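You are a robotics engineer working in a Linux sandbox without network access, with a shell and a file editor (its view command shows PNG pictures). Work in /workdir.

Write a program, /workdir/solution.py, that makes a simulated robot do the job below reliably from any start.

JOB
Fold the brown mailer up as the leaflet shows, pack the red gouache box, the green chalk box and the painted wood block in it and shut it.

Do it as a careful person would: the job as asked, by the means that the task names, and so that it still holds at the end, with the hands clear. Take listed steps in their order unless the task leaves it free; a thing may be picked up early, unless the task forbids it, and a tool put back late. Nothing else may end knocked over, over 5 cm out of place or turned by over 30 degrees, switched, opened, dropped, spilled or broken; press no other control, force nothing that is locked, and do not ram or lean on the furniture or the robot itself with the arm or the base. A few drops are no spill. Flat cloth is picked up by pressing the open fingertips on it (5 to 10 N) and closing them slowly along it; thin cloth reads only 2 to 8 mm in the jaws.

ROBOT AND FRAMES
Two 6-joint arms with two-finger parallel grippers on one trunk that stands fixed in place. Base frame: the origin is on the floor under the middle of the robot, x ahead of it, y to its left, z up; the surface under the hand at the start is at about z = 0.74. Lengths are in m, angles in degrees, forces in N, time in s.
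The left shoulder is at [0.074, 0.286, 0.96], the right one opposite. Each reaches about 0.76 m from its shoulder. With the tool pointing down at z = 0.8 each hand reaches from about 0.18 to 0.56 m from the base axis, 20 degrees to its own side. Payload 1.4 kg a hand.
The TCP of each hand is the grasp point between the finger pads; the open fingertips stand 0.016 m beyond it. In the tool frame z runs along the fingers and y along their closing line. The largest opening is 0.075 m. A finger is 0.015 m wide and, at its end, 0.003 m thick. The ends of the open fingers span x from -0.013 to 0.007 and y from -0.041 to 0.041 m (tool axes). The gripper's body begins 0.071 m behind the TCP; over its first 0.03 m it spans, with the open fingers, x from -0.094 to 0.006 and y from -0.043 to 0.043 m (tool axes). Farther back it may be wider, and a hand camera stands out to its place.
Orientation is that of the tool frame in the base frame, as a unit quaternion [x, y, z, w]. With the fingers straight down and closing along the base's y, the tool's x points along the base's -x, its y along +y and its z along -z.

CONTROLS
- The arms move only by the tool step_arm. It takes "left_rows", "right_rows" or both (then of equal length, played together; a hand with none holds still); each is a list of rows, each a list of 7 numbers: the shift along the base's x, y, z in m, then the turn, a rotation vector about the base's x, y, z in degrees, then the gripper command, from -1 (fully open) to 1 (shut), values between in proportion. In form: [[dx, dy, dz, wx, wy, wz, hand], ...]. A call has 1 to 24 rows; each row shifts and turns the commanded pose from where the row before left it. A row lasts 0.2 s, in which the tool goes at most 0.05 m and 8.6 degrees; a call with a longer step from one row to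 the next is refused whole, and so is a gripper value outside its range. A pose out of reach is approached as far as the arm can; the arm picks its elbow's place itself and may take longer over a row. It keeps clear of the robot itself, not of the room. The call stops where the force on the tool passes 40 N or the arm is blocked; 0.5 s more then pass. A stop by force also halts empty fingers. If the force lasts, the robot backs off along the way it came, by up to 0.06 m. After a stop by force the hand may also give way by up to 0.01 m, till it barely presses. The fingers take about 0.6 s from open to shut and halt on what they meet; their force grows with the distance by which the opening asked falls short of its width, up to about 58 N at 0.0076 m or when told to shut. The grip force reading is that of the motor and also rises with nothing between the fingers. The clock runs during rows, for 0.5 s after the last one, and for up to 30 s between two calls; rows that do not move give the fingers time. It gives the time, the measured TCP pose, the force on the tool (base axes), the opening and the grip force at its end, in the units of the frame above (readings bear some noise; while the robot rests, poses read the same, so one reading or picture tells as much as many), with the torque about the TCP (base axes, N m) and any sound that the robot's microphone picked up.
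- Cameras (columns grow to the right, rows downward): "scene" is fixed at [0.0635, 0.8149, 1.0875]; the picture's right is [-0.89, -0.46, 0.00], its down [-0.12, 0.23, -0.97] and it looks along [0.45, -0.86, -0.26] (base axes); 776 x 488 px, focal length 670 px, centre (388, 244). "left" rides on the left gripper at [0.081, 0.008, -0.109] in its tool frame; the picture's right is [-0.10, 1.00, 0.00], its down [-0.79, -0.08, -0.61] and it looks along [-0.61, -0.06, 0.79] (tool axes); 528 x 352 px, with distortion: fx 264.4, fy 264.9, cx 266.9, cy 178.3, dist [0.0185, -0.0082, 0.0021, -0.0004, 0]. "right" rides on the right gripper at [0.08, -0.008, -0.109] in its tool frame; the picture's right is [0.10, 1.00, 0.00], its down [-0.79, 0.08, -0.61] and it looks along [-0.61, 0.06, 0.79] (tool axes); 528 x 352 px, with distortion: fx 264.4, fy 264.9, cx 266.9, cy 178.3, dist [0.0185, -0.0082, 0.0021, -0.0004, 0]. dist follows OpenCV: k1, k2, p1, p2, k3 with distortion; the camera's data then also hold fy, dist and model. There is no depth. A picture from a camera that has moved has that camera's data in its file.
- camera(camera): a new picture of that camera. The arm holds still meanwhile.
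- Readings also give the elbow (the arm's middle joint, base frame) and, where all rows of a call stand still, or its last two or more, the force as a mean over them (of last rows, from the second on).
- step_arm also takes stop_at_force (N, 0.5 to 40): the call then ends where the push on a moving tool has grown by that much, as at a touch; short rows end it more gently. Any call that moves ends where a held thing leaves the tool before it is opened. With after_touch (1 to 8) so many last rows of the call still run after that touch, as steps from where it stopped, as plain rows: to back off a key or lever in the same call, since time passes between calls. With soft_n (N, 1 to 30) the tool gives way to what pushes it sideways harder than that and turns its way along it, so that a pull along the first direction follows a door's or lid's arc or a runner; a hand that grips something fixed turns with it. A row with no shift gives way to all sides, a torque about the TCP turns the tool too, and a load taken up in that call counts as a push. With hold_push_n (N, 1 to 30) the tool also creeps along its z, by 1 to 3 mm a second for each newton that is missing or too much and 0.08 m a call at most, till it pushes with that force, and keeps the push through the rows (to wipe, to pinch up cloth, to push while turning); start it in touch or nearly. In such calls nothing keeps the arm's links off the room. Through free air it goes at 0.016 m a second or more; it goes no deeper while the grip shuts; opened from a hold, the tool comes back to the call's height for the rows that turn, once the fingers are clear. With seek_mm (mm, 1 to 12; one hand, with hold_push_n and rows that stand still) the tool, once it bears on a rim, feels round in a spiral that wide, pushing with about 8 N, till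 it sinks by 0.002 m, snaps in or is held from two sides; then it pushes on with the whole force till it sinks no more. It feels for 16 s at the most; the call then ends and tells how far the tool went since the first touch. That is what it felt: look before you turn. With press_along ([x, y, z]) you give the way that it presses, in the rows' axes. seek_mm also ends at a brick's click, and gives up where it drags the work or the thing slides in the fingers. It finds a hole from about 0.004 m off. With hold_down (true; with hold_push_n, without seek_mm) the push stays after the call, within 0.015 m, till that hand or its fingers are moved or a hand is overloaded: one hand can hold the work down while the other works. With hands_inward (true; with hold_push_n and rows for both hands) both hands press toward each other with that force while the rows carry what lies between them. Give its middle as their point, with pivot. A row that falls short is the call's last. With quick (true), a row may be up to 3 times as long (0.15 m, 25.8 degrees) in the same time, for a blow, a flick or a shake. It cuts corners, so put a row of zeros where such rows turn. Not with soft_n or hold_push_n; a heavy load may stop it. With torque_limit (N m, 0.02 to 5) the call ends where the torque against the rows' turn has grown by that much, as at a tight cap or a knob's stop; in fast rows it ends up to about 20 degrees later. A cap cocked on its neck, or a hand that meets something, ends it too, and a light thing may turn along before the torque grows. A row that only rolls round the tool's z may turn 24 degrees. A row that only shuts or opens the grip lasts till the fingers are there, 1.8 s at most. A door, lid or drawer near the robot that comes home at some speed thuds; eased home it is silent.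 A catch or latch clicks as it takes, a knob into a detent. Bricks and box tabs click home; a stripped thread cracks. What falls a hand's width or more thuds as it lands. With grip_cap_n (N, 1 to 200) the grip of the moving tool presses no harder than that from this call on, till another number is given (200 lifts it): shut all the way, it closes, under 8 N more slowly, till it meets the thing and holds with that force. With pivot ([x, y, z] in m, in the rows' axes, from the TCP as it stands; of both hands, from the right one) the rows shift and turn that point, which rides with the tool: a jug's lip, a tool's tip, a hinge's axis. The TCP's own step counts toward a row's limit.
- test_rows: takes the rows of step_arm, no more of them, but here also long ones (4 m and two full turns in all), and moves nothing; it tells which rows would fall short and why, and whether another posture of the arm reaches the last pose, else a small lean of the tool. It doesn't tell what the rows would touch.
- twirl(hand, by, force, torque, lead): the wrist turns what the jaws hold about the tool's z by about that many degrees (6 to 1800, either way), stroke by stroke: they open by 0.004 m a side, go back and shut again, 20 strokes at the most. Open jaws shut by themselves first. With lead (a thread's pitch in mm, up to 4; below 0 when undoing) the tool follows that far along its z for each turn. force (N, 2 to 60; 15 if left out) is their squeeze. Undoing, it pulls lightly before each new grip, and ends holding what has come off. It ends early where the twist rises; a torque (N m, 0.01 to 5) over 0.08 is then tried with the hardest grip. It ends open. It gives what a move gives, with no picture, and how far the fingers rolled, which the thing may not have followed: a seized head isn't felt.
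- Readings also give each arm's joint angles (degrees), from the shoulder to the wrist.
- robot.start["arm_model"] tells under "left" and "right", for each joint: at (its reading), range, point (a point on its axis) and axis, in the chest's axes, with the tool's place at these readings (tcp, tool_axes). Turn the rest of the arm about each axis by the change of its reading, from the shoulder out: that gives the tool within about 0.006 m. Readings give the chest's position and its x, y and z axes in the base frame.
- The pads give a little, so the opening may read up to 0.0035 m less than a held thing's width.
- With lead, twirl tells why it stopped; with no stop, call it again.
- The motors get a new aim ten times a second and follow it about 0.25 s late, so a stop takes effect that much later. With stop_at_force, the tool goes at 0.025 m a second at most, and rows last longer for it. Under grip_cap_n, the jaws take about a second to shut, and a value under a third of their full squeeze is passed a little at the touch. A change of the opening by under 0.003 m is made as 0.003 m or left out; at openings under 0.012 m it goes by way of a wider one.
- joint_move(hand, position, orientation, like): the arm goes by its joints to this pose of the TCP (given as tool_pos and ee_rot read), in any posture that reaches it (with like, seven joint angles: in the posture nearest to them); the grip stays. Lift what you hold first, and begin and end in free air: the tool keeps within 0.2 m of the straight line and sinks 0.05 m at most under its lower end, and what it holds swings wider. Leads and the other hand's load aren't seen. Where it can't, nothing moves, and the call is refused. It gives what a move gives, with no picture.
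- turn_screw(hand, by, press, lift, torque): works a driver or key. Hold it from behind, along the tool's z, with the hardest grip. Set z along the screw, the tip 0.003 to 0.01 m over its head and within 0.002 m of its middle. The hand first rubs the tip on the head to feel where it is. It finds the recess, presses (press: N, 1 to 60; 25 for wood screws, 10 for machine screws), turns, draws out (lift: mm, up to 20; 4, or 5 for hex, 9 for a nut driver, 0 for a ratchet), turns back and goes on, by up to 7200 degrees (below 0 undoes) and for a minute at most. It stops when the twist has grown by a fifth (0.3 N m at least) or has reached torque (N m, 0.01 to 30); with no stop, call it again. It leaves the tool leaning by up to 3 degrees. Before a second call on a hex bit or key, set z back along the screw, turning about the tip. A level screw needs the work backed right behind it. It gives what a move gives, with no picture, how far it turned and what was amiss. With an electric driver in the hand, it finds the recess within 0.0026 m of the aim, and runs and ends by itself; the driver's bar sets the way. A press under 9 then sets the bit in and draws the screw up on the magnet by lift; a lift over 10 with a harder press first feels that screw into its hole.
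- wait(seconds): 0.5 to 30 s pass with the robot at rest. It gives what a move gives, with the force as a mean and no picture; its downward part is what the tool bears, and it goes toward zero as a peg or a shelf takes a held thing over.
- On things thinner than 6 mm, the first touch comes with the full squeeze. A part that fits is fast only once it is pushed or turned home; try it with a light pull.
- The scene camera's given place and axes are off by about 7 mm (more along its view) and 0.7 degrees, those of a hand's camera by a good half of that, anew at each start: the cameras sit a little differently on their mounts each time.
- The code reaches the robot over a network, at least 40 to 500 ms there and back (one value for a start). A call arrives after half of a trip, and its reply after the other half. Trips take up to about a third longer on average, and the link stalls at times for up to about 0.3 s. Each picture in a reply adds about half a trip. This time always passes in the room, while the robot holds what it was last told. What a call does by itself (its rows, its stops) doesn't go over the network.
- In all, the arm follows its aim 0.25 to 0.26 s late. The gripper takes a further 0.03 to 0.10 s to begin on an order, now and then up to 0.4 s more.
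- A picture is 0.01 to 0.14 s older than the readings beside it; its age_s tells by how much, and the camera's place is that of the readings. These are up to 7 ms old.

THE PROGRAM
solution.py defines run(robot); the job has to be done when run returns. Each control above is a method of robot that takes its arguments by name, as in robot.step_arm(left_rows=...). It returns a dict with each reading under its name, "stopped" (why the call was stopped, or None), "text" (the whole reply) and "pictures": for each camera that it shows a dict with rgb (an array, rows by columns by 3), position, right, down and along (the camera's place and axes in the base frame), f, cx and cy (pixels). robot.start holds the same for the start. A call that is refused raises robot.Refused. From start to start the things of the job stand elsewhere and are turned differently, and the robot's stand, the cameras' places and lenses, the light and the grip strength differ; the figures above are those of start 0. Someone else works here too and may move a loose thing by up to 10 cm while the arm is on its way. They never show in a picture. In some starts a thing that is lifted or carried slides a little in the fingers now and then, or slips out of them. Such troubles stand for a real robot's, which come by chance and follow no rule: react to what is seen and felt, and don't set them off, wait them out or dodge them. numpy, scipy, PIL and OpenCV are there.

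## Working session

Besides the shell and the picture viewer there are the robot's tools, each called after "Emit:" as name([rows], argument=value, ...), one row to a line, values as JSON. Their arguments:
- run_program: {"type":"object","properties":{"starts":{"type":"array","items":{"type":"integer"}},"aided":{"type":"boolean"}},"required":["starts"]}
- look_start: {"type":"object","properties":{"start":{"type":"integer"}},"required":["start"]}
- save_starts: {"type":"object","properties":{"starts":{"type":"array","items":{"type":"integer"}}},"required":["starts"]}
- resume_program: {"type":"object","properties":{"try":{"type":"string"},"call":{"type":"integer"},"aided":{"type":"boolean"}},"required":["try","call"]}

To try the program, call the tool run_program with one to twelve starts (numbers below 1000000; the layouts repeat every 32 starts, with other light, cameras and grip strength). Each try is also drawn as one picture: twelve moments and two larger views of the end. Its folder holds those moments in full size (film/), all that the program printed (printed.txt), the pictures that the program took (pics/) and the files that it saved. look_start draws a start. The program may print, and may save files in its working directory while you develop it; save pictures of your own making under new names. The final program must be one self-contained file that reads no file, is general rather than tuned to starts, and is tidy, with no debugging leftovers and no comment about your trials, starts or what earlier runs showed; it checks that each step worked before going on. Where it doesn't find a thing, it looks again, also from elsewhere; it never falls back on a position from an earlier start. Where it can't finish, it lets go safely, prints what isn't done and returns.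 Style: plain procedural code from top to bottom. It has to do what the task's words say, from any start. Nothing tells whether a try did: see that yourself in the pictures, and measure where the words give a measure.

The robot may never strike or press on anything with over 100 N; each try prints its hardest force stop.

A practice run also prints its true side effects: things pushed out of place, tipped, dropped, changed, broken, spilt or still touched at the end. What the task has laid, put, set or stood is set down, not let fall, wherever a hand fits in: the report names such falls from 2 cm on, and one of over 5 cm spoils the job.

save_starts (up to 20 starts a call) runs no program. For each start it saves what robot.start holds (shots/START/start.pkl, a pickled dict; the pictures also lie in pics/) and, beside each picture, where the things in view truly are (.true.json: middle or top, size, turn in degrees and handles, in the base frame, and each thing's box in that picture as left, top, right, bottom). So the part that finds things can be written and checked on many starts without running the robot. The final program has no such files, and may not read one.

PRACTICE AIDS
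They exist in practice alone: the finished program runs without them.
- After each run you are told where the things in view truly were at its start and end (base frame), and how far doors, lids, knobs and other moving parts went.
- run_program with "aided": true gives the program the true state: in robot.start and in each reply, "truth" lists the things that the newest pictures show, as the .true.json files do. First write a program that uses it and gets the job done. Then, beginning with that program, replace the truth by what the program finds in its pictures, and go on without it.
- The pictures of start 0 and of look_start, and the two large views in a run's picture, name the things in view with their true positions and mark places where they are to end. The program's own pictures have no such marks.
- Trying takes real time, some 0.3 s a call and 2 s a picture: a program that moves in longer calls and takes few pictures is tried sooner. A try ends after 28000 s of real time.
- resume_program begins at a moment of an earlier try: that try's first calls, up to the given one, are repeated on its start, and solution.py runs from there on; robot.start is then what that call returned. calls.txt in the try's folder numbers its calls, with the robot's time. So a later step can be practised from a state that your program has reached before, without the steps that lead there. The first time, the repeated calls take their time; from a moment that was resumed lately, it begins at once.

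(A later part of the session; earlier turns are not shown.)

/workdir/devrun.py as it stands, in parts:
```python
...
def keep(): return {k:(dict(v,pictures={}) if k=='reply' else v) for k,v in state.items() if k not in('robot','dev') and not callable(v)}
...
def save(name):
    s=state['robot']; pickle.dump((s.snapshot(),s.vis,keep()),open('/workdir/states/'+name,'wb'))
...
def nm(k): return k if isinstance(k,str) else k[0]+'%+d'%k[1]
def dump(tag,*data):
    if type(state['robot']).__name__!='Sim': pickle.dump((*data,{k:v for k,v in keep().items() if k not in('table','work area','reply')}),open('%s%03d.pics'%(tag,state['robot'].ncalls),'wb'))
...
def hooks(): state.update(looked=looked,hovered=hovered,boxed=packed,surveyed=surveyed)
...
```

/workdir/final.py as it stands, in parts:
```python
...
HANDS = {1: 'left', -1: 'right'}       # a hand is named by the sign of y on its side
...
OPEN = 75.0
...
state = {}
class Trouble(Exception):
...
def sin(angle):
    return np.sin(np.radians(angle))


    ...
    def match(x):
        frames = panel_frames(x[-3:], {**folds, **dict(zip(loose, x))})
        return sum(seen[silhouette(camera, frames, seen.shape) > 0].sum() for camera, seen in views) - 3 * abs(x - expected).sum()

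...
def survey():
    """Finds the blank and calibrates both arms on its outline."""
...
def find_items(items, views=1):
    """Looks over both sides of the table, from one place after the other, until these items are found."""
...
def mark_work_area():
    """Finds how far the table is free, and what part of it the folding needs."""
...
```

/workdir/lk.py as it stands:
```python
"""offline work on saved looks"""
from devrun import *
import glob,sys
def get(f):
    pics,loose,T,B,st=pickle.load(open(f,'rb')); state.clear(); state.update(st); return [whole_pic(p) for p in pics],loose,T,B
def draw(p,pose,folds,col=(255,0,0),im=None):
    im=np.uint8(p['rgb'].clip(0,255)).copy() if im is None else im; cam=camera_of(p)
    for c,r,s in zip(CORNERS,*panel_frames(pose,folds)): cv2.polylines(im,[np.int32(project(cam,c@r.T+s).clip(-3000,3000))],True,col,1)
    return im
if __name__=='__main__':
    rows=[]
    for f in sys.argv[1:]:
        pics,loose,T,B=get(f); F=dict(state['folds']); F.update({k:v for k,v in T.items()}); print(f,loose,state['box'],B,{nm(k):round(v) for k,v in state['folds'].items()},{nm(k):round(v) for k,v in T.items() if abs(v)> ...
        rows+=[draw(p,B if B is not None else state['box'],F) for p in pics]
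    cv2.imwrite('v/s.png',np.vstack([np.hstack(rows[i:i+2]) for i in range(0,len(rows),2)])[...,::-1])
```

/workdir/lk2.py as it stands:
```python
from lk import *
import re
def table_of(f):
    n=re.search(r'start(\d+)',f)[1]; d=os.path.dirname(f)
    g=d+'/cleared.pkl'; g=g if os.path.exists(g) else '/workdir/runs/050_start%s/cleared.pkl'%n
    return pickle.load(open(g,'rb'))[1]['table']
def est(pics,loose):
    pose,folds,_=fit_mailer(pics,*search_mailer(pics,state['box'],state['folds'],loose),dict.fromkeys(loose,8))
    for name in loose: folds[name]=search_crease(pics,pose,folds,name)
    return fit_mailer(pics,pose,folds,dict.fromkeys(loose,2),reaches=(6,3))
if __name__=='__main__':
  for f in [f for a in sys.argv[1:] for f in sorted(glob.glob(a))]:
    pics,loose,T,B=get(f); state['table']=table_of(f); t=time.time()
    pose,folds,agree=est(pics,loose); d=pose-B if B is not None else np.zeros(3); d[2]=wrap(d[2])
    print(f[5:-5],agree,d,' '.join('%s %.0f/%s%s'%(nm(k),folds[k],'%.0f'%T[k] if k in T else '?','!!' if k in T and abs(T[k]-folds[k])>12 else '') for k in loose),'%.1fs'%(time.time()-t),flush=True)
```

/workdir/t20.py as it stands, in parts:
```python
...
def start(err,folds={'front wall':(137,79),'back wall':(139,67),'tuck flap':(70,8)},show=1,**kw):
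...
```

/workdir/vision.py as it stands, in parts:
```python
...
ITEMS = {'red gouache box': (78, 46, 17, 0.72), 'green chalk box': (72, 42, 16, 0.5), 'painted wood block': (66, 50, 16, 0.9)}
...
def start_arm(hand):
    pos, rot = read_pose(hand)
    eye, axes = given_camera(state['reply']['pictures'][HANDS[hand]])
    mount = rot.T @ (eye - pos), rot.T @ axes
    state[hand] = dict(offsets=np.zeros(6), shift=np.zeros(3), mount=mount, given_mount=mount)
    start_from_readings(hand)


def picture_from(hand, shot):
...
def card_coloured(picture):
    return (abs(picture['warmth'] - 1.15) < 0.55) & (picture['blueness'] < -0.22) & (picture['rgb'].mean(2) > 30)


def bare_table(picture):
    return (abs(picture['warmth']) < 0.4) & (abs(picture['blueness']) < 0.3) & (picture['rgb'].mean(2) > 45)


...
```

```bash
cd /workdir && cat > c1.py <<'E'
from vision import *
from PIL import Image
import json,glob
def tc(f):
    rgb=cv2.GaussianBlur(np.array(Image.open(f).convert('RGB')).astype('f4'),(0,0),.7); S=rgb.sum(2)+20
    w=(rgb[...,0]-rgb[...,1])/S; b=(rgb[...,2]-rgb[...,1])/S
    lit=rgb.mean(2)>70; g=lit&(w+b<np.percentile((w+b)[lit],8)+.04)
    return rgb,w,b,(np.median(w[g]),np.median(b[g]))
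d='runs/071_start119/pics/'
out=[]
for first,f,pts in [('002_left','162_left',[(150,85),(200,110),(290,150),(80,60),(150,230),(300,30)]),('003_right','163_right',[(390,135),(350,190),(420,190),(470,115),(360,260),(250,30)])]:
    c=tc(d+first+'.png')[3]; rgb,w,b,_=tc(d+f+'.png'); p=dict(rgb=rgb,warmth=(w-c[0])/.105,blueness=(b-c[1])/.105)
    print(f,c)
    for x,y in pts: print((x,y),rgb[y-2:y+3,x-2:x+3].mean((0,1)).round(),p['warmth'][y-2:y+3,x-2:x+3].mean().round(2),p['blueness'][y-2:y+3,x-2:x+3].mean().round(2))
    m=np.uint8(rgb).copy(); m[card_coloured(p)]=(255,0,0); m[bare_table(p)]=(0,255,0); out.append(m)
Image.fromarray(np.hstack(out)).save('v/c1.png')
E
python3 c1.py; ls runs/0*/look*.pics | wc -l; ls -d runs/*/ | wc -l; cat lk3.py
```

```text
162_left (np.float32(-0.029053122), np.float32(-0.071621194))
(150, 85) [75. 57. 31.] 1.19 -0.67
(200, 110) [75. 57. 32.] 1.17 -0.64
(290, 150) [78. 63. 36.] 0.98 -0.62
(80, 60) [209. 164. 117.] 1.12 -0.2
(150, 230) [162. 125.  85.] 1.18 -0.3
(300, 30) [137. 147. 119.] 0.04 0.04
163_right (np.float32(-0.048116516), np.float32(-0.061816614))
(390, 135) [61. 51. 29.] 1.03 -0.73
(350, 190) [75. 62. 39.] 1.07 -0.56
(420, 190) [81. 66. 38.] 1.18 -0.7
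(470, 115) [214. 180. 134.] 1.05 -0.21
(360, 260) [94. 74. 46.] 1.25 -0.56
(250, 30) [126. 145. 120.] 0.0 0.0
1164
153
from lk2 import *
from multiprocessing import Pool
def one(f):
    pics,loose,T,B=get(f)
    if len(loose)!=2 or loose[0][0]!='outer' or state['folds'][loose[0]]>25 and T.get(loose[0],0)>25: return
    state['table']=table_of(f); o,i=loose; t=('top',o[1]); was=state['folds'].get(t)
    state['folds'].update({o:0,t:0,i:15}); out=f[9:-5]+' %+d true %s top was %s'%(o[1],'%.0f'%T[i] if i in T else '?',was)
    for L in(loose,[i]):
        pose,folds,agree=est(pics,L); out+=' | %.0f %.0f h%.0f'%(folds[o],folds[i],76*sin(folds[o])+70*sin(folds[o]+folds[i]))
    return out
with Pool(2) as p: print(*[x for x in p.map(one,sorted(glob.glob('runs/062_start*/look[23]*.pics'))) if x],sep='\n')
```

View /workdir/v/c1.png

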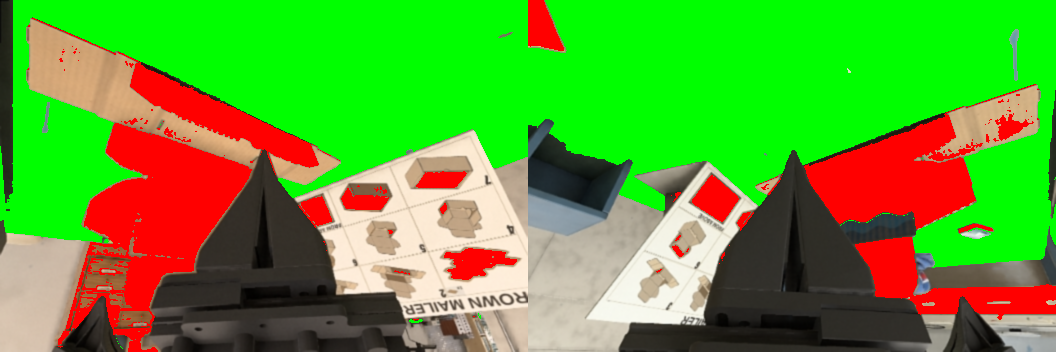

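```bash
cd /workdir && cat lk2.py; for r in 062 063 065 066; do echo $r $(ls runs/${r}_start*/look*.pics | wc -l); done; nproc; free -g | head -2
```

```text
from lk import *
import re
def table_of(f):
    n=re.search(r'start(\d+)',f)[1]; d=os.path.dirname(f)
    g=d+'/cleared.pkl'; g=g if os.path.exists(g) else '/workdir/runs/050_start%s/cleared.pkl'%n
    return pickle.load(open(g,'rb'))[1]['table']
def est(pics,loose):
    pose,folds,_=fit_mailer(pics,*search_mailer(pics,state['box'],state['folds'],loose),dict.fromkeys(loose,8))
    for name in loose: folds[name]=search_crease(pics,pose,folds,name)
    return fit_mailer(pics,pose,folds,dict.fromkeys(loose,2),reaches=(6,3))
if __name__=='__main__':
  for f in [f for a in sys.argv[1:] for f in sorted(glob.glob(a))]:
    pics,loose,T,B=get(f); state['table']=table_of(f); t=time.time()
    pose,folds,agree=est(pics,loose); d=pose-B if B is not None else np.zeros(3); d[2]=wrap(d[2])
    print(f[5:-5],agree,d,' '.join('%s %.0f/%s%s'%(nm(k),folds[k],'%.0f'%T[k] if k in T else '?','!!' if k in T and abs(T[k]-folds[k])>12 else '') for k in loose),'%.1fs'%(time.time()-t),flush=True)
062 194
063 263
065 307
066 321
2
               total        used        free      shared  buff/cache   available
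Mem:               3           0           3           0           0           3
```

Emit:
save_starts(starts=[119])

```text
shots/119: start.pkl, pics/000_scene.true.json, pics/000_right.true.json, pics/000_left.true.json
```

```bash
cd /workdir
cat lk.py; cat > c2.py <<'E'
from vision import *
from PIL import Image
import glob,re
def load(f):
    rgb=cv2.GaussianBlur(np.array(Image.open(f).convert('RGB')).astype('f4'),(0,0),.7); S=rgb.sum(2)+20
    return rgb,(rgb[...,0]-rgb[...,1])/S,(rgb[...,2]-rgb[...,1])/S
for d in sorted(glob.glob('runs/0[67]*_start*/pics')):
    o=d[5:-5]
    for h in('left','right'):
        fs=sorted(f for f in glob.glob(d+'/*_%s.png'%h) if '/000_' not in f)
        if len(fs)<10: break
        rgb,w,b=load(fs[0]); lit=rgb.mean(2)>70; g=lit&(w+b<np.percentile((w+b)[lit],8)+.04); c=np.median(w[g]),np.median(b[g])
        W,B,L=[],[],[]
        for f in fs[3:9]:
            rgb,w,b=load(f); w=(w-c[0])/.105; b=(b-c[1])/.105; m=cv2.erode(np.uint8((abs(w-1.1)<.35)&(rgb.mean(2)>110)),np.ones((15,15)))>0
            W+=[w[m]];B+=[b[m]];L+=[rgb.mean(2)[m]]
        W,B,L=map(np.concatenate,(W,B,L)); o+=' | w %.2f b %.2f (p90 %.2f) light %3d'%(np.median(W),np.median(B),np.percentile(B,90),np.median(L))
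    print(o)
E
python3 c2.py
```

```text
"""offline work on saved looks"""
from devrun import *
import glob,sys
def get(f):
    pics,loose,T,B,st=pickle.load(open(f,'rb')); state.clear(); state.update(st); return [whole_pic(p) for p in pics],loose,T,B
def draw(p,pose,folds,col=(255,0,0),im=None):
    im=np.uint8(p['rgb'].clip(0,255)).copy() if im is None else im; cam=camera_of(p)
    for c,r,s in zip(CORNERS,*panel_frames(pose,folds)): cv2.polylines(im,[np.int32(project(cam,c@r.T+s).clip(-3000,3000))],True,col,1)
    return im
if __name__=='__main__':
    rows=[]
    for f in sys.argv[1:]:
        pics,loose,T,B=get(f); F=dict(state['folds']); F.update({k:v for k,v in T.items()}); print(f,loose,state['box'],B,{nm(k):round(v) for k,v in state['folds'].items()},{nm(k):round(v) for k,v in T.items() if abs(v)>3})
        rows+=[draw(p,B if B is not None else state['box'],F) for p in pics]
    cv2.imwrite('v/s.png',np.vstack([np.hstack(rows[i:i+2]) for i in range(0,len(rows),2)])[...,::-1])
062_start12 | w 1.04 b -0.25 (p90 -0.22) light 158 | w 1.04 b -0.25 (p90 -0.21) light 185
062_start13 | w 1.04 b -0.25 (p90 -0.21) light 162 | w 1.02 b -0.26 (p90 -0.23) light 151
062_start14 | w 1.03 b -0.25 (p90 -0.21) light 177 | w 1.02 b -0.25 (p90 -0.22) light 186
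062_start16 | w 1.07 b -0.26 (p90 -0.22) light 147 | w 1.06 b -0.25 (p90 -0.21) light 194
062_start17 | w 1.08 b -0.24 (p90 -0.19) light 151 | w 1.08 b -0.22 (p90 -0.18) light 168
062_start18 | w 1.04 b -0.26 (p90 -0.23) light 160 | w 1.05 b -0.24 (p90 -0.21) light 167
062_start19 | w 1.04 b -0.26 (p90 -0.22) light 162 | w 1.05 b -0.25 (p90 -0.21) light 179
062_start20 | w 1.05 b -0.24 (p90 -0.21) light 166 | w 1.07 b -0.23 (p90 -0.19) light 175
062_start21 | w 1.03 b -0.26 (p90 -0.23) light 166 | w 1.06 b -0.23 (p90 -0.20) light 167
062_start22 | w 1.04 b -0.25 (p90 -0.22) light 165 | w 1.03 b -0.24 (p90 -0.21) light 170
062_start23 | w 1.08 b -0.24 (p90 -0.19) light 167 | w 1.05 b -0.23 (p90 -0.19) light 166
062_start24 | w 1.07 b -0.27 (p90 -0.23) light 152 | w 1.08 b -0.25 (p90 -0.21) light 144
063_start57 | w 1.03 b -0.25 (p90 -0.22) light 162 | w 1.03 b -0.24 (p90 -0.20) light 182
063_start58 | w 1.06 b -0.25 (p90 -0.22) light 162 | w 1.05 b -0.26 (p90 -0.22) light 160
063_start59 | w 1.04 b -0.25 (p90 -0.22) light 179 | w 1.02 b -0.27 (p90 -0.23) light 172
063_start60 | w 1.06 b -0.27 (p90 -0.23) light 167 | w 1.07 b -0.24 (p90 -0.20) light 162
063_start61 | w 1.15 b -0.20 (p90 -0.16) light 135 | w 1.11 b -0.23 (p90 -0.19) light 150
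063_start62 | w 1.06 b -0.27 (p90 -0.23) light 153 | w 1.03 b -0.28 (p90 -0.23) light 164
063_start63 | w 1.03 b -0.27 (p90 -0.23) light 159 | w 1.03 b -0.26 (p90 -0.23) light 161
063_start64 | w 1.02 b -0.27 (p90 -0.24) light 186 | w 1.03 b -0.25 (p90 -0.21) light 165
063_start65 | w 1.05 b -0.23 (p90 -0.19) light 195 | w 1.06 b -0.23 (p90 -0.19) light 169
063_start66 | w 1.04 b -0.26 (p90 -0.22) light 155 | w 1.05 b -0.24 (p90 -0.20) light 194
063_start67 | w 1.05 b -0.26 (p90 -0.22) light 157 | w 1.06 b -0.23 (p90 -0.20) light 161
063_start68 | w 1.09 b -0.25 (p90 -0.20) light 147 | w 1.07 b -0.24 (p90 -0.20) light 149
064_start25
065_start57 | w 1.03 b -0.25 (p90 -0.22) light 163 | w 1.03 b -0.24 (p90 -0.20) light 182
065_start69 | w 1.05 b -0.28 (p90 -0.24) light 153 | w 1.06 b -0.26 (p90 -0.21) light 155
065_start70 | w 1.04 b -0.25 (p90 -0.22) light 190 | w 1.07 b -0.23 (p90 -0.20) light 172
065_start71 | w 1.04 b -0.27 (p90 -0.23) light 156 | w 1.06 b -0.24 (p90 -0.20) light 160
065_start72 | w 1.08 b -0.25 (p90 -0.21) light 160 | w 1.08 b -0.24 (p90 -0.20) light 145
065_start73 | w 1.08 b -0.27 (p90 -0.23) light 150 | w 1.05 b -0.28 (p90 -0.24) light 152
065_start74 | w 1.04 b -0.25 (p90 -0.21) light 159 | w 1.03 b -0.24 (p90 -0.21) light 174
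065_start75 | w 1.09 b -0.24 (p90 -0.20) light 151 | w 1.10 b -0.23 (p90 -0.19) light 146
065_start76 | w 1.03 b -0.27 (p90 -0.24) light 164 | w 1.04 b -0.25 (p90 -0.21) light 154
065_start77 | w 1.08 b -0.24 (p90 -0.19) light 157 | w 1.06 b -0.22 (p90 -0.18) light 169
065_start78 | w 1.02 b -0.27 (p90 -0.23) light 188 | w 1.06 b -0.22 (p90 -0.18) light 179
065_start79 | w 1.04 b -0.28 (p90 -0.24) light 143 | w 1.09 b -0.23 (p90 -0.19) light 156
066_start71 | w 1.04 b -0.27 (p90 -0.23) light 156 | w 1.06 b -0.23 (p90 -0.20) light 161
066_start80 | w 1.07 b -0.23 (p90 -0.20) light 169 | w 1.07 b -0.23 (p90 -0.19) light 153
066_start81 | w 1.07 b -0.24 (p90 -0.20) light 160 | w 1.05 b -0.23 (p90 -0.20) light 179
066_start82 | w 1.04 b -0.27 (p90 -0.23) light 147 | w 1.01 b -0.27 (p90 -0.24) light 177
066_start83 | w 1.06 b -0.26 (p90 -0.22) light 159 | w 1.05 b -0.25 (p90 -0.22) light 155
066_start84 | w 1.10 b -0.23 (p90 -0.19) light 146 | w 1.12 b -0.22 (p90 -0.18) light 146
066_start85 | w 1.08 b -0.25 (p90 -0.21) light 139 | w 1.09 b -0.22 (p90 -0.18) light 168
066_start86 | w 1.05 b -0.26 (p90 -0.23) light 166 | w 1.02 b -0.27 (p90 -0.24) light 175
066_start87 | w 1.08 b -0.27 (p90 -0.23) light 153 | w 1.06 b -0.26 (p90 -0.22) light 149
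066_start88 | w 1.06 b -0.26 (p90 -0.22) light 148 | w 1.04 b -0.24 (p90 -0.21) light 171
066_start89 | w 1.04 b -0.29 (p90 -0.25) light 155 | w 1.04 b -0.26 (p90 -0.22) light 152
066_start90 | w 1.02 b -0.29 (p90 -0.25) light 174 | w 1.06 b -0.26 (p90 -0.22) light 154
067_start23 | w 1.08 b -0.24 (p90 -0.19) light 167 | w 1.05 b -0.23 (p90 -0.19) light 166
067_start25 | w 1.05 b -0.27 (p90 -0.23) light 156 | w 1.08 b -0.23 (p90 -0.20) light 147
068_start23
069_start23
070_start100 | w 1.07 b -0.26 (p90 -0.21) light 177 | w 1.07 b -0.25 (p90 -0.21) light 145
070_start101 | w 1.04 b -0.26 (p90 -0.22) light 167 | w 1.02 b -0.28 (p90 -0.23) light 202
070_start102 | w 1.07 b -0.22 (p90 -0.19) light 172 | w 1.06 b -0.22 (p90 -0.19) light 173
070_start103 | w 1.01 b -0.26 (p90 -0.22) light 173 | w 1.03 b -0.25 (p90 -0.21) light 167
070_start104 | w 1.01 b -0.27 (p90 -0.24) light 164 | w 1.05 b -0.23 (p90 -0.20) light 186
070_start105 | w 1.05 b -0.27 (p90 -0.23) light 154 | w 1.06 b -0.25 (p90 -0.21) light 160
070_start106 | w 1.05 b -0.27 (p90 -0.22) light 156 | w 0.98 b -0.29 (p90 -0.26) light 162
070_start107 | w 1.05 b -0.25 (p90 -0.22) light 171 | w 1.05 b -0.23 (p90 -0.20) light 171
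070_start108 | w 1.03 b -0.26 (p90 -0.23) light 167 | w 1.03 b -0.25 (p90 -0.22) light 190
070_start109 | w 1.07 b -0.24 (p90 -0.20) light 164 | w 1.06 b -0.23 (p90 -0.19) light 163
070_start110 | w 1.03 b -0.25 (p90 -0.22) light 178 | w 1.05 b -0.24 (p90 -0.21) light 172
070_start111 | w 1.00 b -0.28 (p90 -0.25) light 170 | w 1.06 b -0.23 (p90 -0.19) light 184
071_start112 | w 1.05 b -0.27 (p90 -0.23) light 151 | w 1.07 b -0.23 (p90 -0.19) light 166
071_start113 | w 1.07 b -0.24 (p90 -0.20) light 161 | w 1.04 b -0.25 (p90 -0.21) light 170
071_start114 | w 1.09 b -0.25 (p90 -0.20) light 142 | w 1.07 b -0.25 (p90 -0.21) light 159
071_start115 | w 1.08 b -0.26 (p90 -0.22) light 166 | w 1.06 b -0.26 (p90 -0.22) light 166
071_start116 | w 1.03 b -0.26 (p90 -0.23) light 180 | w 1.02 b -0.27 (p90 -0.23) light 162
071_start117 | w 1.08 b -0.23 (p90 -0.19) light 167 | w 1.06 b -0.23 (p90 -0.19) light 169
071_start118 | w 1.05 b -0.26 (p90 -0.22) light 166 | w 1.03 b -0.26 (p90 -0.22) light 146
071_start119 | w 1.12 b -0.21 (p90 -0.16) light 150 | w 1.04 b -0.22 (p90 -0.18) light 169
071_start120 | w 1.09 b -0.22 (p90 -0.18) light 161 | w 1.05 b -0.24 (p90 -0.20) light 150
071_start121 | w 1.06 b -0.25 (p90 -0.21) light 157 | w 1.05 b -0.24 (p90 -0.21) light 171
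```

```bash
cd /workdir && cat > replay.py <<'E'
"""replays the pictures of an unaided run through the vision code: python3 replay.py RUN START"""
import sys,glob,json,pickle
from devrun import *
import vision
from PIL import Image
def shot(f):
    j=json.load(open(f[:-4]+'.json')); j['rgb']=np.array(Image.open(f).convert('RGB')); return j
def pic(f,gap=0):
    h=1 if 'left' in f else -1; state['reply'][HANDS[h]+'_finger_gap']=gap/1000; return picture_from(h,shot(f))
def calibrated(run,start):
    S=pickle.load(open('shots/%s/start.pkl'%start,'rb')); state.clear(); hooks(); state.update(reply=S)
    for h in HANDS: start_arm(h)
    fs=[f for f in sorted(glob.glob('runs/%s_start%s/pics/*.png'%(run,start))) if '/000_' not in f]; it=iter(fs)
    steps.look_with_both=lambda x,y,out,up,lean,pitch,spin,gap=OPEN:[pic(next(it),gap) for h in HANDS]
    steps.note=lambda *a:print(a[0])
    survey(); find_items(ITEMS,2); return fs
if __name__=='__main__':
    fs=calibrated('071','119'); state['surveyed']=lambda:0; mark_work_area(); pickle.dump(keep(),open('st119.pkl','wb')); print(state['box'],state['lid_hand'])
E
python3 replay.py && cat > c3.py <<'E'
from replay import *
from lk2 import est,draw
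state.update(pickle.load(open('st119.pkl','rb')))
d='runs/071_start119/pics/'
for lim in(-.22,-.15,-.08,0):
    vision.card_coloured=lambda p:(abs(p['warmth']-1.15)<.55)&(p['blueness']<lim)&(p['rgb'].mean(2)>30)
    state['box']=np.array([400,90,180.]); o='%.2f'%lim
    for n in(148,162,176,190,204,243,257,270,283):
        pics=[pic(d+'%d_left.png'%n),pic(d+'%d_right.png'%(n+1))]; state['folds']=dict(front=81 if n>148 else 25,back=81,tuck=8)
        pose,folds,agree=est(pics,['front','back']); state['box']=pose; o+=' | %.0f %.0f a%d'%(folds['front'],folds['back'],agree)
    print(o,pose,flush=True)
E
python3 c3.py
```

```text
agree [210 107 154 183 169 211 155 182 124 144 118 162 118 118 149 168  55  87 118 200]
survey
[ 316.2  166.  -131.2] -1
-0.22 | 18 76 a293 | 72 73 a272 | 51 73 a314 | 51 73 a328 | 50 73 a331 | 50 73 a336 | 51 73 a332 | 51 73 a319 | 50 73 a335 [403.5  82.3 179.8]
-0.15 | 18 76 a295 | 72 73 a258 | 78 73 a277 | 78 73 a292 | 78 73 a288 | 78 73 a288 | 78 73 a291 | 78 73 a285 | 78 73 a291 [403.6  82.2 179.8]
-0.08 | 18 76 a295 | 72 73 a261 | 78 73 a277 | 78 73 a292 | 78 73 a288 | 78 73 a288 | 78 73 a291 | 78 73 a285 | 78 73 a291 [403.6  82.2 179.8]
0.00 | 18 76 a295 | 72 73 a258 | 78 73 a277 | 78 73 a292 | 78 73 a288 | 78 73 a288 | 78 73 a291 | 78 73 a285 | 78 73 a291 [403.6  82.2 179.8]
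```

```bash
cd /workdir && cat > c4.py <<'E'
from lk2 import *
import vision
from multiprocessing import Pool
LIMS=[float(a) for a in sys.argv[2:]]
def one(f):
    out={}
    for lim in LIMS:
        vision.card_coloured=lambda p:(abs(p['warmth']-1.15)<.55)&(p['blueness']<lim)&(p['rgb'].mean(2)>30)
        pics,loose,T,B=get(f); state['table']=table_of(f)
        try: out[lim]=est(pics,loose)
        except Exception as e: out[lim]=None
    return f,loose,T,B,len(pics),out
fs=[f for r in('066','065','063') for f in sorted(glob.glob('runs/%s_start*/look*.pics'%r))]
R=[]
with Pool(2) as p:
    for i,r in enumerate(p.imap(one,fs)):
        R.append(r)
        if i%20==0 or i==len(fs)-1: pickle.dump(R,open(sys.argv[1],'wb'))
E
export OMP_NUM_THREADS=1 OPENBLAS_NUM_THREADS=1; nohup python3 c4.py c4.pkl -0.22 -0.08 > c4.log 2>&1 &
cd /workdir; sleep 120; python3 -c "
import pickle; print(len(pickle.load(open('c4.pkl','rb'))))"; cat c4.log; cat inbox.py
```

```text
81
import sys,glob,json,re,numpy as np,cv2
tiles=[]
for d in sorted(glob.glob('runs/%s_start*'%sys.argv[1])):
    P=sorted((int(re.search(r'(\d+)_',f.split('/')[-1])[1]),f) for f in glob.glob(d+'/pics/*.png'))
    ns={n for n,_ in P}; single=[]
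    for n,f in P:
        j=json.load(open(f[:-3]+'json'))
        if n-1 not in ns and n+1 not in ns and .14<abs(j['position'][1])<.2 and j['position'][2]>.97 and j['position'][0]>.3: single.append(f)
    a=cv2.imread(single[-1])[0:230,110:380]; b=cv2.resize(cv2.imread(sorted(glob.glob(d+'/film/*.png'))[-1]),(776,488))[100:400,200:552]
    t=np.hstack([a,cv2.resize(b,(270,230))]); cv2.putText(t,'%s n=%d'%(d.split('start')[1],len(single)),(4,18),0,.6,(0,255,255),2); tiles.append(t)
while len(tiles)%3: tiles.append(0*tiles[0])
cv2.imwrite('v/in_%s.png'%sys.argv[1],np.vstack([np.hstack(tiles[i:i+3]) for i in range(0,len(tiles),3)]))
```

```bash
cd /workdir && sed -i 's/^    a=cv2.imread(single\[-1\])/    if not single: continue\n    a=cv2.imread(single[-1])/' inbox.py && python3 inbox.py 071 && echo ok
```

```text
ok
```

View /workdir/v/in_071.png

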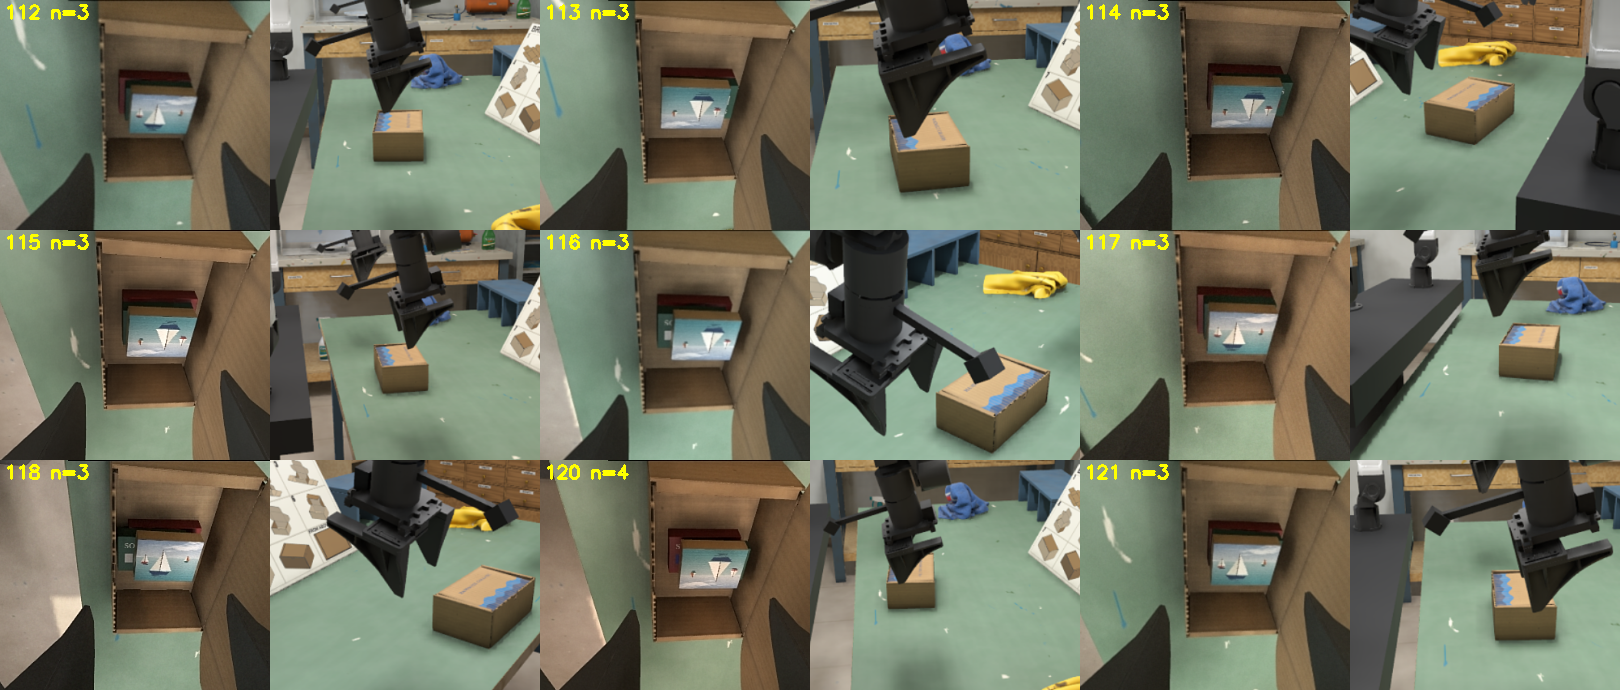

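```bash
cd /workdir && cat > c5.py <<'E'
import pickle,sys,numpy as np,collections
from devrun import nm,wrap
R=pickle.load(open(sys.argv[1],'rb')); print(len(R),'looks')
lims=list(R[0][5]); E={l:collections.defaultdict(list) for l in lims}
for f,loose,T,B,n,out in R:
    bad=False; txt=''
    for l in lims:
        pose,folds,agree=out[l]
        if B is not None: e=np.hypot(*(pose-B)[:2]); E[l]['pose'].append(e); bad|=e>16
        E[l]['agree'].append(agree/n)
        for k in loose:
            if k in T: E[l][k if isinstance(k,str) else k[0]].append(folds[k]-T[k]); bad|=abs(folds[k]-T[k])>13
        txt+=' | '+' '.join('%.0f'%folds[k] for k in loose)+(' e%.0f'%e if B is not None else '')
    if bad: print(f[5:-5],' '.join('%s=%s'%(nm(k),'%.0f'%T[k] if k in T else '?') for k in loose),txt)
for k in E[lims[0]]: print('%-10s n%4d'%(k,len(E[lims[0]][k])),*['| mean %5.1f sd %4.1f >13: %2d'%(np.mean(E[l][k]),np.std(E[l][k]),(np.abs(E[l][k])>13).sum()) for l in lims])
E
sleep 560; python3 c5.py c4.pkl | tail -40
```

```text
066_start87/look559 wing+1=98  | 96 e7 | 84 e7
066_start87/look581 lid=91 tuck=88  | 108 84 e8 | 102 108 e8
066_start88/look242 outer-1=90 inner-1=103  | 93 84 e3 | 93 84 e3
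066_start88/look424 wing+1=98  | 114 e3 | 114 e3
066_start88/look446 lid=91 tuck=88  | 96 114 e2 | 96 114 e2
066_start89/look260 outer-1=90 inner-1=96  | 95 78 e4 | 95 84 e4
066_start89/look425 wing+1=98  | 84 e5 | 84 e5
066_start89/look450 lid=91 tuck=88  | 109 102 e6 | 109 102 e6
066_start90/look261 outer-1=90 inner-1=100  | 91 78 e2 | 91 78 e2
066_start90/look404 wing-1=98  | 84 e2 | 84 e2
065_start57/look260 outer-1=90 inner-1=98  | 93 84 e4 | 93 84 e4
065_start57/look304 outer+1=90 inner+1=86  | 90 99 e4 | 90 99 e4
065_start57/look436 lid=91 tuck=88  | 96 114 e4 | 96 114 e4
065_start69/look433 wing+1=98  | 114 e2 | 114 e2
065_start69/look455 lid=91 tuck=88  | 96 108 e3 | 96 108 e3
065_start70/look442 lid=91 tuck=88  | 102 108 e2 | 102 108 e2
065_start71/look335 outer+1=56 inner+1=75  | 52 90 e2 | 52 90 e2
065_start71/look345 outer+1=56 inner+1=75  | 51 90 e3 | 51 90 e3
065_start71/look372 outer+1=90 inner+1=86  | 89 99 e3 | 89 99 e3
065_start71/look506 tuck=4  | 6 e3 | 30 e3
065_start71/look558 tuck=4  | 7 e3 | 30 e3
065_start71/look584 tuck=4  | 7 e3 | 37 e3
065_start71/look662 tuck=4  | 7 e2 | 18 e2
065_start72/look320 outer+1=90 inner+1=91  | 91 84 e7 | 91 54 e7
065_start72/look459 wing+1=98  | 120 e7 | 120 e7
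065_start72/look484 lid=91 tuck=88  | 96 114 e7 | 96 96 e7
065_start73/look241 outer-1=90 inner-1=99  | 92 84 e3 | 92 84 e3
065_start73/look458 wing+1=97  | 84 e4 | 84 e4
065_start73/look483 lid=91 tuck=88  | 105 102 e5 | 97 82 e5
pose       n 501 | mean   4.3 sd  3.0 >13:  8 | mean   4.3 sd  3.0 >13:  8
agree      n 501 | mean 203.6 sd 36.5 >13: 501 | mean 203.6 sd 36.5 >13: 501
front      n  68 | mean  -4.4 sd  3.8 >13:  3 | mean  -4.6 sd  3.8 >13:  3
back       n  58 | mean  -1.7 sd  1.0 >13:  0 | mean  -1.8 sd  1.0 >13:  0
front ear  n  39 | mean  -3.8 sd  2.0 >13:  0 | mean  -3.8 sd  2.0 >13:  0
back ear   n  39 | mean  -4.2 sd  4.1 >13:  0 | mean  -3.7 sd  3.7 >13:  0
outer      n  77 | mean   1.3 sd  2.2 >13:  0 | mean   1.4 sd  2.3 >13:  0
inner      n 100 | mean  -2.6 sd  7.6 >13: 15 | mean  -5.9 sd 17.5 >13: 20
tuck       n  91 | mean   3.1 sd  8.2 >13: 12 | mean   4.1 sd  8.7 >13: 13
wing       n  41 | mean   2.0 sd 10.3 >13: 12 | mean   0.9 sd 10.6 >13: 13
lid        n  33 | mean   4.8 sd  5.7 >13:  5 | mean   4.5 sd  5.4 >13:  4
```

```bash
cd /workdir && sleep 570; python3 c5.py c4.pkl | tail -10; pgrep -f c4.py | wc -l
```

```text
agree      n 881 | mean 207.9 sd 37.5 >13: 881 | mean 207.9 sd 37.5 >13: 881
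front      n 121 | mean  -4.2 sd  3.4 >13:  3 | mean  -4.3 sd  3.4 >13:  3
back       n 106 | mean  -1.6 sd  1.2 >13:  0 | mean  -1.6 sd  1.2 >13:  0
front ear  n  75 | mean  -3.1 sd  2.2 >13:  0 | mean  -3.4 sd  2.3 >13:  0
back ear   n  75 | mean  -3.9 sd  3.5 >13:  0 | mean  -3.8 sd  3.4 >13:  0
outer      n 153 | mean   1.0 sd  2.3 >13:  0 | mean   0.9 sd  2.3 >13:  0
inner      n 195 | mean  -3.2 sd 11.6 >13: 27 | mean  -4.8 sd 16.2 >13: 33
tuck       n 155 | mean   2.7 sd  8.7 >13: 22 | mean   3.4 sd  9.0 >13: 24
wing       n  76 | mean   0.4 sd 10.7 >13: 21 | mean  -0.4 sd 11.1 >13: 24
lid        n  65 | mean   4.2 sd  5.5 >13:  6 | mean   4.0 sd  4.9 >13:  4
3
```

```bash
cd /workdir && sleep 20; cat > c6.py <<'E'
import pickle,sys,numpy as np,collections
from devrun import nm,wrap,sin
R=pickle.load(open(sys.argv[1],'rb')); print(len(R),'looks'); lims=list(R[0][5])
def decide(loose,F):
    n=lambda k:k if isinstance(k,str) else k[0]
    names=[n(k) for k in loose]; v=[F.get(k) for k in loose]
    if None in v: return None
    if names==['front','back']: return (v[0]>12,v[0]>62,v[1]>62)
    if names[:1]==['outer']: return (v[0]>75,v[0]<25,v[0]<25 and 76*sin(v[0])+70*sin(v[0]+v[1])<16)
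    if len(names)==4: return (v[2]>68,v[3]>68)
    if names==['tuck']: return v[0]>55
    if names==['wing']: return v[0]>60
    if names==['lid','tuck']: return (v[0]>78,v[0]<42)
cnt=collections.Counter(); marg={l:collections.defaultdict(list) for l in lims}
for f,loose,T,B,n,out in R:
    t=decide(loose,T); d=[decide(loose,out[l][1]) for l in lims]
    if t is None and d[0]==d[1]: continue
    for l,x in zip(lims,d): cnt[l]+=t is not None and x!=t
    if any(x!=t for x in d): print(f[5:-5],' '.join('%s=%s'%(nm(k),'%.0f'%T[k] if k in T else '?') for k in loose),*['| '+' '.join('%.0f'%out[l][1][k] for k in loose) for l in lims])
print(cnt)
for l in lims:
    for name,lo in(('front',70),('tuck',60),('wing',80),('lid',85),('front ear',75),('back ear',75),('outer',85)):
        v=[out[l][1][k] for f,loose,T,B,n,out in R for k in loose if (k if isinstance(k,str) else k[0])==name and T.get(k,0)>lo and (name!='tuck' or len(loose)==1)]
        print(l,name,len(v),np.sort(v)[:6].round())
E
python3 c6.py c4.pkl; python3 c5.py c4.pkl | grep -E "inner.*\| *[0-9]+ -?[0-9]+ .*\| *[0-9]+ (-?[0-9]|[0-5][0-9]) " | head -20
```

```text
891 looks
066_start81/look238 outer-1=0 inner-1=18 | 2 10 | 5 2
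066_start86/look185 front=25 back=77 | 12 74 | 12 74
066_start89/look227 outer-1=0 inner-1=17 | 0 12 | 0 12
065_start79/look102 front=17 back=77 | 11 78 | 11 78
063_start58/look106 front=16 back=78 | 8 77 | 8 77
063_start59/look258 outer-1=0 inner-1=15 | -0 14 | -0 14
Counter({-0.08: np.int64(6), -0.22: np.int64(5)})
-0.22 front 50 [66. 66. 72. 72. 72. 72.]
-0.22 tuck 37 [69. 70. 71. 72. 72. 72.]
-0.22 wing 79 [78. 78. 84. 84. 84. 84.]
-0.22 lid 34 [87. 89. 93. 95. 95. 96.]
-0.22 front ear 71 [84. 84. 84. 84. 84. 84.]
-0.22 back ear 72 [78. 78. 78. 78. 78. 79.]
-0.22 outer 97 [88. 88. 88. 88. 88. 89.]
-0.08 front 50 [66. 66. 72. 72. 72. 72.]
-0.08 tuck 37 [69. 70. 71. 72. 72. 72.]
-0.08 wing 79 [78. 78. 78. 84. 84. 84.]
-0.08 lid 34 [87. 87. 89. 93. 95. 96.]
-0.08 front ear 71 [84. 84. 84. 84. 84. 84.]
-0.08 back ear 72 [78. 78. 78. 78. 79. 79.]
-0.08 outer 97 [88. 88. 88. 88. 89. 89.]
066_start81/look238 outer-1=0 inner-1=18  | 2 10 e4 | 5 2 e4
066_start81/look268 outer-1=90 inner-1=100  | 92 84 e3 | 92 12 e3
066_start82/look298 outer+1=90 inner+1=86  | 88 98 e1 | 89 -6 e2
066_start85/look308 outer+1=90 inner+1=93  | 90 84 e3 | 90 -6 e3
065_start72/look320 outer+1=90 inner+1=91  | 91 84 e7 | 91 54 e7
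063_start61/look294 outer+1=90 inner+1=86  | 89 12 e0 | 89 12 e0
063_start68/look288 outer+1=90 inner+1=86  | 89 12 e4 | 89 12 e4
063_start68/look298 outer+1=90 inner+1=86  | 89 12 e4 | 89 12 e4
```

```bash
cd /workdir && cat > c7.py <<'E'
import glob,re,collections,numpy as np
S=collections.defaultdict(list)
for f in sorted(glob.glob('runs/06[356]_start*/printed.txt')):
    n=f[5:-12]; last=''
    for l in open(f):
        m=re.search(r'edge .* red ([\d.]+) .* gre ([\d.]+) .* pai ([\d.]+)',l)
        if m:
            for k,v in zip(('red','green','paint'),m.groups()): S['find '+k].append((float(v),n))
        m=re.match(r'\s+(red|green|paint)\S* ?\S* score ([\d.-]+) (at|err)',l)
        if m: S[('hover ' if m[3]=='at' else 'inbox ')+m[1]].append((float(m[2]),n))
        m=re.search(r'still (\d+)',l)
        if m: S['still'].append((int(m[1]),n))
        m=re.search(r'seen (\d+)',l)
        if m: S['blank seen'].append((int(m[1]),n))
        m=re.search(r'agree (\d+)/(\d+)',l)
        if m: S['agree'].append((int(m[1]),n))
        m=re.search(r'agree \[(.*)\]',l)
        if m: S['survey'].append((np.percentile([int(x) for x in m[1].split()],30),n))
        m=re.search(r'L70 (\d+)',l)
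        if m: S['L70'].append((int(m[1]),n))
for k,v in sorted(S.items()): v.sort(); print('%-12s n%4d median %.2f lowest'%(k,len(v),v[len(v)//2][0]),*['%.2f(%s)'%(a,b.replace('_start','/')) for a,b in v[:6]])
E
python3 c7.py
```

```text
L70          n  34 median 70.00 lowest 67.00(066/87) 68.00(065/70) 68.00(066/83) 68.00(066/85) 69.00(063/59) 69.00(063/62)
agree        n 891 median 783.00 lowest 178.00(066/86) 180.00(066/83) 182.00(066/86) 200.00(065/74) 204.00(063/64) 216.00(063/64)
blank seen   n 155 median 397.00 lowest 166.00(066/83) 245.00(063/64) 252.00(063/59) 252.00(066/83) 288.00(063/59) 295.00(066/83)
find green   n  36 median 1.04 lowest 0.76(063/68) 0.77(063/61) 0.87(063/64) 0.87(066/81) 0.90(066/82) 0.91(063/58)
find paint   n  36 median 1.00 lowest 0.81(063/65) 0.92(063/57) 0.92(065/57) 0.93(065/71) 0.94(063/68) 0.96(065/76)
find red     n  36 median 0.98 lowest 0.70(063/57) 0.71(065/57) 0.73(066/89) 0.84(066/87) 0.91(065/71) 0.94(063/58)
hover green  n  57 median 1.05 lowest 0.83(066/80) 0.84(063/68) 0.84(065/75) 0.84(066/81) 0.85(065/77) 0.88(066/89)
hover paint  n  53 median 0.85 lowest 0.64(066/87) 0.70(066/84) 0.70(066/89) 0.71(066/80) 0.71(066/80) 0.73(063/63)
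hover red    n  71 median 0.86 lowest 0.64(066/87) 0.70(066/89) 0.73(065/57) 0.73(066/87) 0.75(063/68) 0.76(065/72)
inbox green  n  35 median 1.15 lowest 1.00(063/61) 1.05(065/73) 1.06(065/70) 1.07(063/64) 1.07(066/90) 1.09(065/75)
inbox paint  n  41 median 1.06 lowest 0.02(065/73) 0.02(065/73) 0.02(065/73) 0.03(065/73) 0.04(065/73) 0.05(065/73)
inbox red    n  35 median 1.00 lowest 0.94(065/74) 0.95(063/64) 0.95(065/73) 0.95(066/90) 0.96(065/69) 0.97(063/63)
still        n  36 median 209.00 lowest 179.00(066/86) 185.00(066/89) 199.00(066/83) 203.00(066/82) 203.00(066/84) 203.00(066/85)
survey       n  24 median 153.30 lowest 120.80(066/83) 126.10(065/75) 127.40(066/81) 138.40(066/82) 139.10(066/86) 139.60(065/70)
```

```bash
cd /workdir && ./seg 065 73 pai | cut -c1-170 | head -40; python3 - <<'E'
import glob,json,re,cv2,numpy as np
d='runs/071_start120'
P=sorted((int(re.search(r'(\d+)_',f.split('/')[-1])[1]),f) for f in glob.glob(d+'/pics/*.png')); ns={n for n,_ in P}
S=[f for n,f in P if n-1 not in ns and n+1 not in ns]
print(S)
T=[]
for f in S[-12:]:
    a=cv2.imread(f); cv2.putText(a,f.split('/')[-1],(4,18),0,.6,(0,255,255),2); T.append(a)
while len(T)%3: T.append(0*T[0])
cv2.imwrite('v/s.png',np.vstack([np.hstack(T[i:i+3]) for i in range(0,len(T),3)]))
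E
```

```text
== pai
338 772 look   box(1,0,0)
         agree 452/1  err[-1.4 -0.5  0. ] 
342 780 hover  l e(-2,-3,-3) w0 F(2,0,-1) g75
         paint score 0.86 at [437.2 406.8 157.9] err [-5.8  1.8 -2.1] grip [-20.3  33. ]
343 786 grasp  l e(-1,-3,-2) w1 F(-1,1,4) g50
345 791 STOP stopped in row 10 (left hand): the held thing left the tool; the comma
346 795 carry  l e(4,-5,0) w1 F(-2,2,0) g0
349 801 inbox  l e(-2,0,-3) w1 F(-1,0,-2) g74
         paint score 0.05 err [ -58.4 -400.5   33. ] from box [ 18. 349.  -6.] [(8, 0)]
354 808 regain l e(-1,2,-1) w1 F(-2,1,-2) g0
355 809 regain r e(0,0,-1) w1 F(-1,1,0) g0
355 809 look  
         agree 447/1  err[-1.9 -1.1 -0. ] 
357 811 inbox  l e(-2,1,-3) w1 F(-2,2,-2) g75
         paint score 0.03 err [ -58.9 -404.1  -81. ] from box [ 18. 349.  -6.] [(8, 0)]
360 817 inbox  r e(0,0,-2) w1 F(-3,2,-1) g75
         paint score 0.02 err [ -73.9 -365.1    3. ] from box [ 18. 349.  -6.] [(8, 0)]
365 826 hover  l e(-4,-1,-4) w1 F(2,1,-1) g75
         paint score 0.93 at [409.1 353.8  -3.5] err [-5.9  4.8 -0.5] grip [-22.1  33. ]
369 832 hover  l e(-5,-2,-5) w1 F(2,0,-2) g75
         paint score 0.92 at [408.4 349.1  -2.7] err [-6.6  0.1  0.3] grip [-3.5 33. ]
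370 838 grasp  l e(-3,1,-2) w1 F(-1,0,3) g50
372 842 STOP stopped in row 9 (left hand): the held thing left the tool; the comman
373 846 carry  l e(1,-3,-1) w1 F(-1,3,0) g1
376 851 inbox  l e(-1,-1,-3) w1 F(-1,0,-1) g74
         paint score 0.04 err [ -32.9 -342.1  -86. ] from box [ -5. 287.  -1.] [(8, 0)]
381 859 regain l e(-1,2,-1) w1 F(-1,3,-1) g0
382 860 regain r e(-1,1,-3) w0 F(-1,1,-1) g0
382 860 look  
         agree 435/1  err[-1.8 -0.9  0.1] 
384 862 inbox  l e(-2,0,-1) w0 F(-2,3,-1) g75
         paint score 0.02 err [ -38.8 -341.9  -80. ] from box [ -5. 287.  -1.] [(8, 0)]
387 867 inbox  r e(-1,0,-3) w1 F(-3,2,0) g75
         paint score 0.02 err [ -50.8 -302.9   -2. ] from box [ -5. 287.  -1.] [(8, 0)]
392 876 hover  l e(-4,-2,-4) w1 F(3,0,-1) g75
         paint score 0.94 at [385.3 292.    1.7] err [-6.7  5.  -0.3] grip [-2.7 33. ]
396 881 hover  l e(-6,2,-3) w1 F(3,0,-2) g75
         paint score 0.94 at [383.1 288.6   1.5] err [-8.9  1.6 -0.5] grip [ 1.7 33. ]
397 888 grasp  l e(-2,1,0) w1 F(-1,1,3) g50
['runs/071_start120/pics/000_left.png', 'runs/071_start120/pics/000_right.png', 'runs/071_start120/pics/000_scene.png', 'runs/071_start120/pics/009_left.png', 'runs/071_start120/pics/011_right.png', 'runs/071_start120/pics/013_left.png', 'runs/071_start120/pics/015_right.png', 'runs/071_start120/pics/028_left.png', 'runs/071_start120/pics/030_right.png', 'runs/071_start120/pics/051_right.png', 'runs/071_start120/pics/083_left.png', 'runs/071_start120/pics/085_right.png', 'runs/071_start120/pics/346_right.png', 'runs/071_start120/pics/350_left.png', 'runs/071_start120/pics/357_left.png', 'runs/071_start120/pics/366_right.png', 'runs/071_start120/pics/378_right.png', 'runs/071_start120/pics/383_left.png', 'runs/071_start120/pics/390_left.png', 'runs/071_start120/pics/398_left.png',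 'runs/071_start120/pics/404_right.png', 'runs/071_start120/pics/411_left.png']
```

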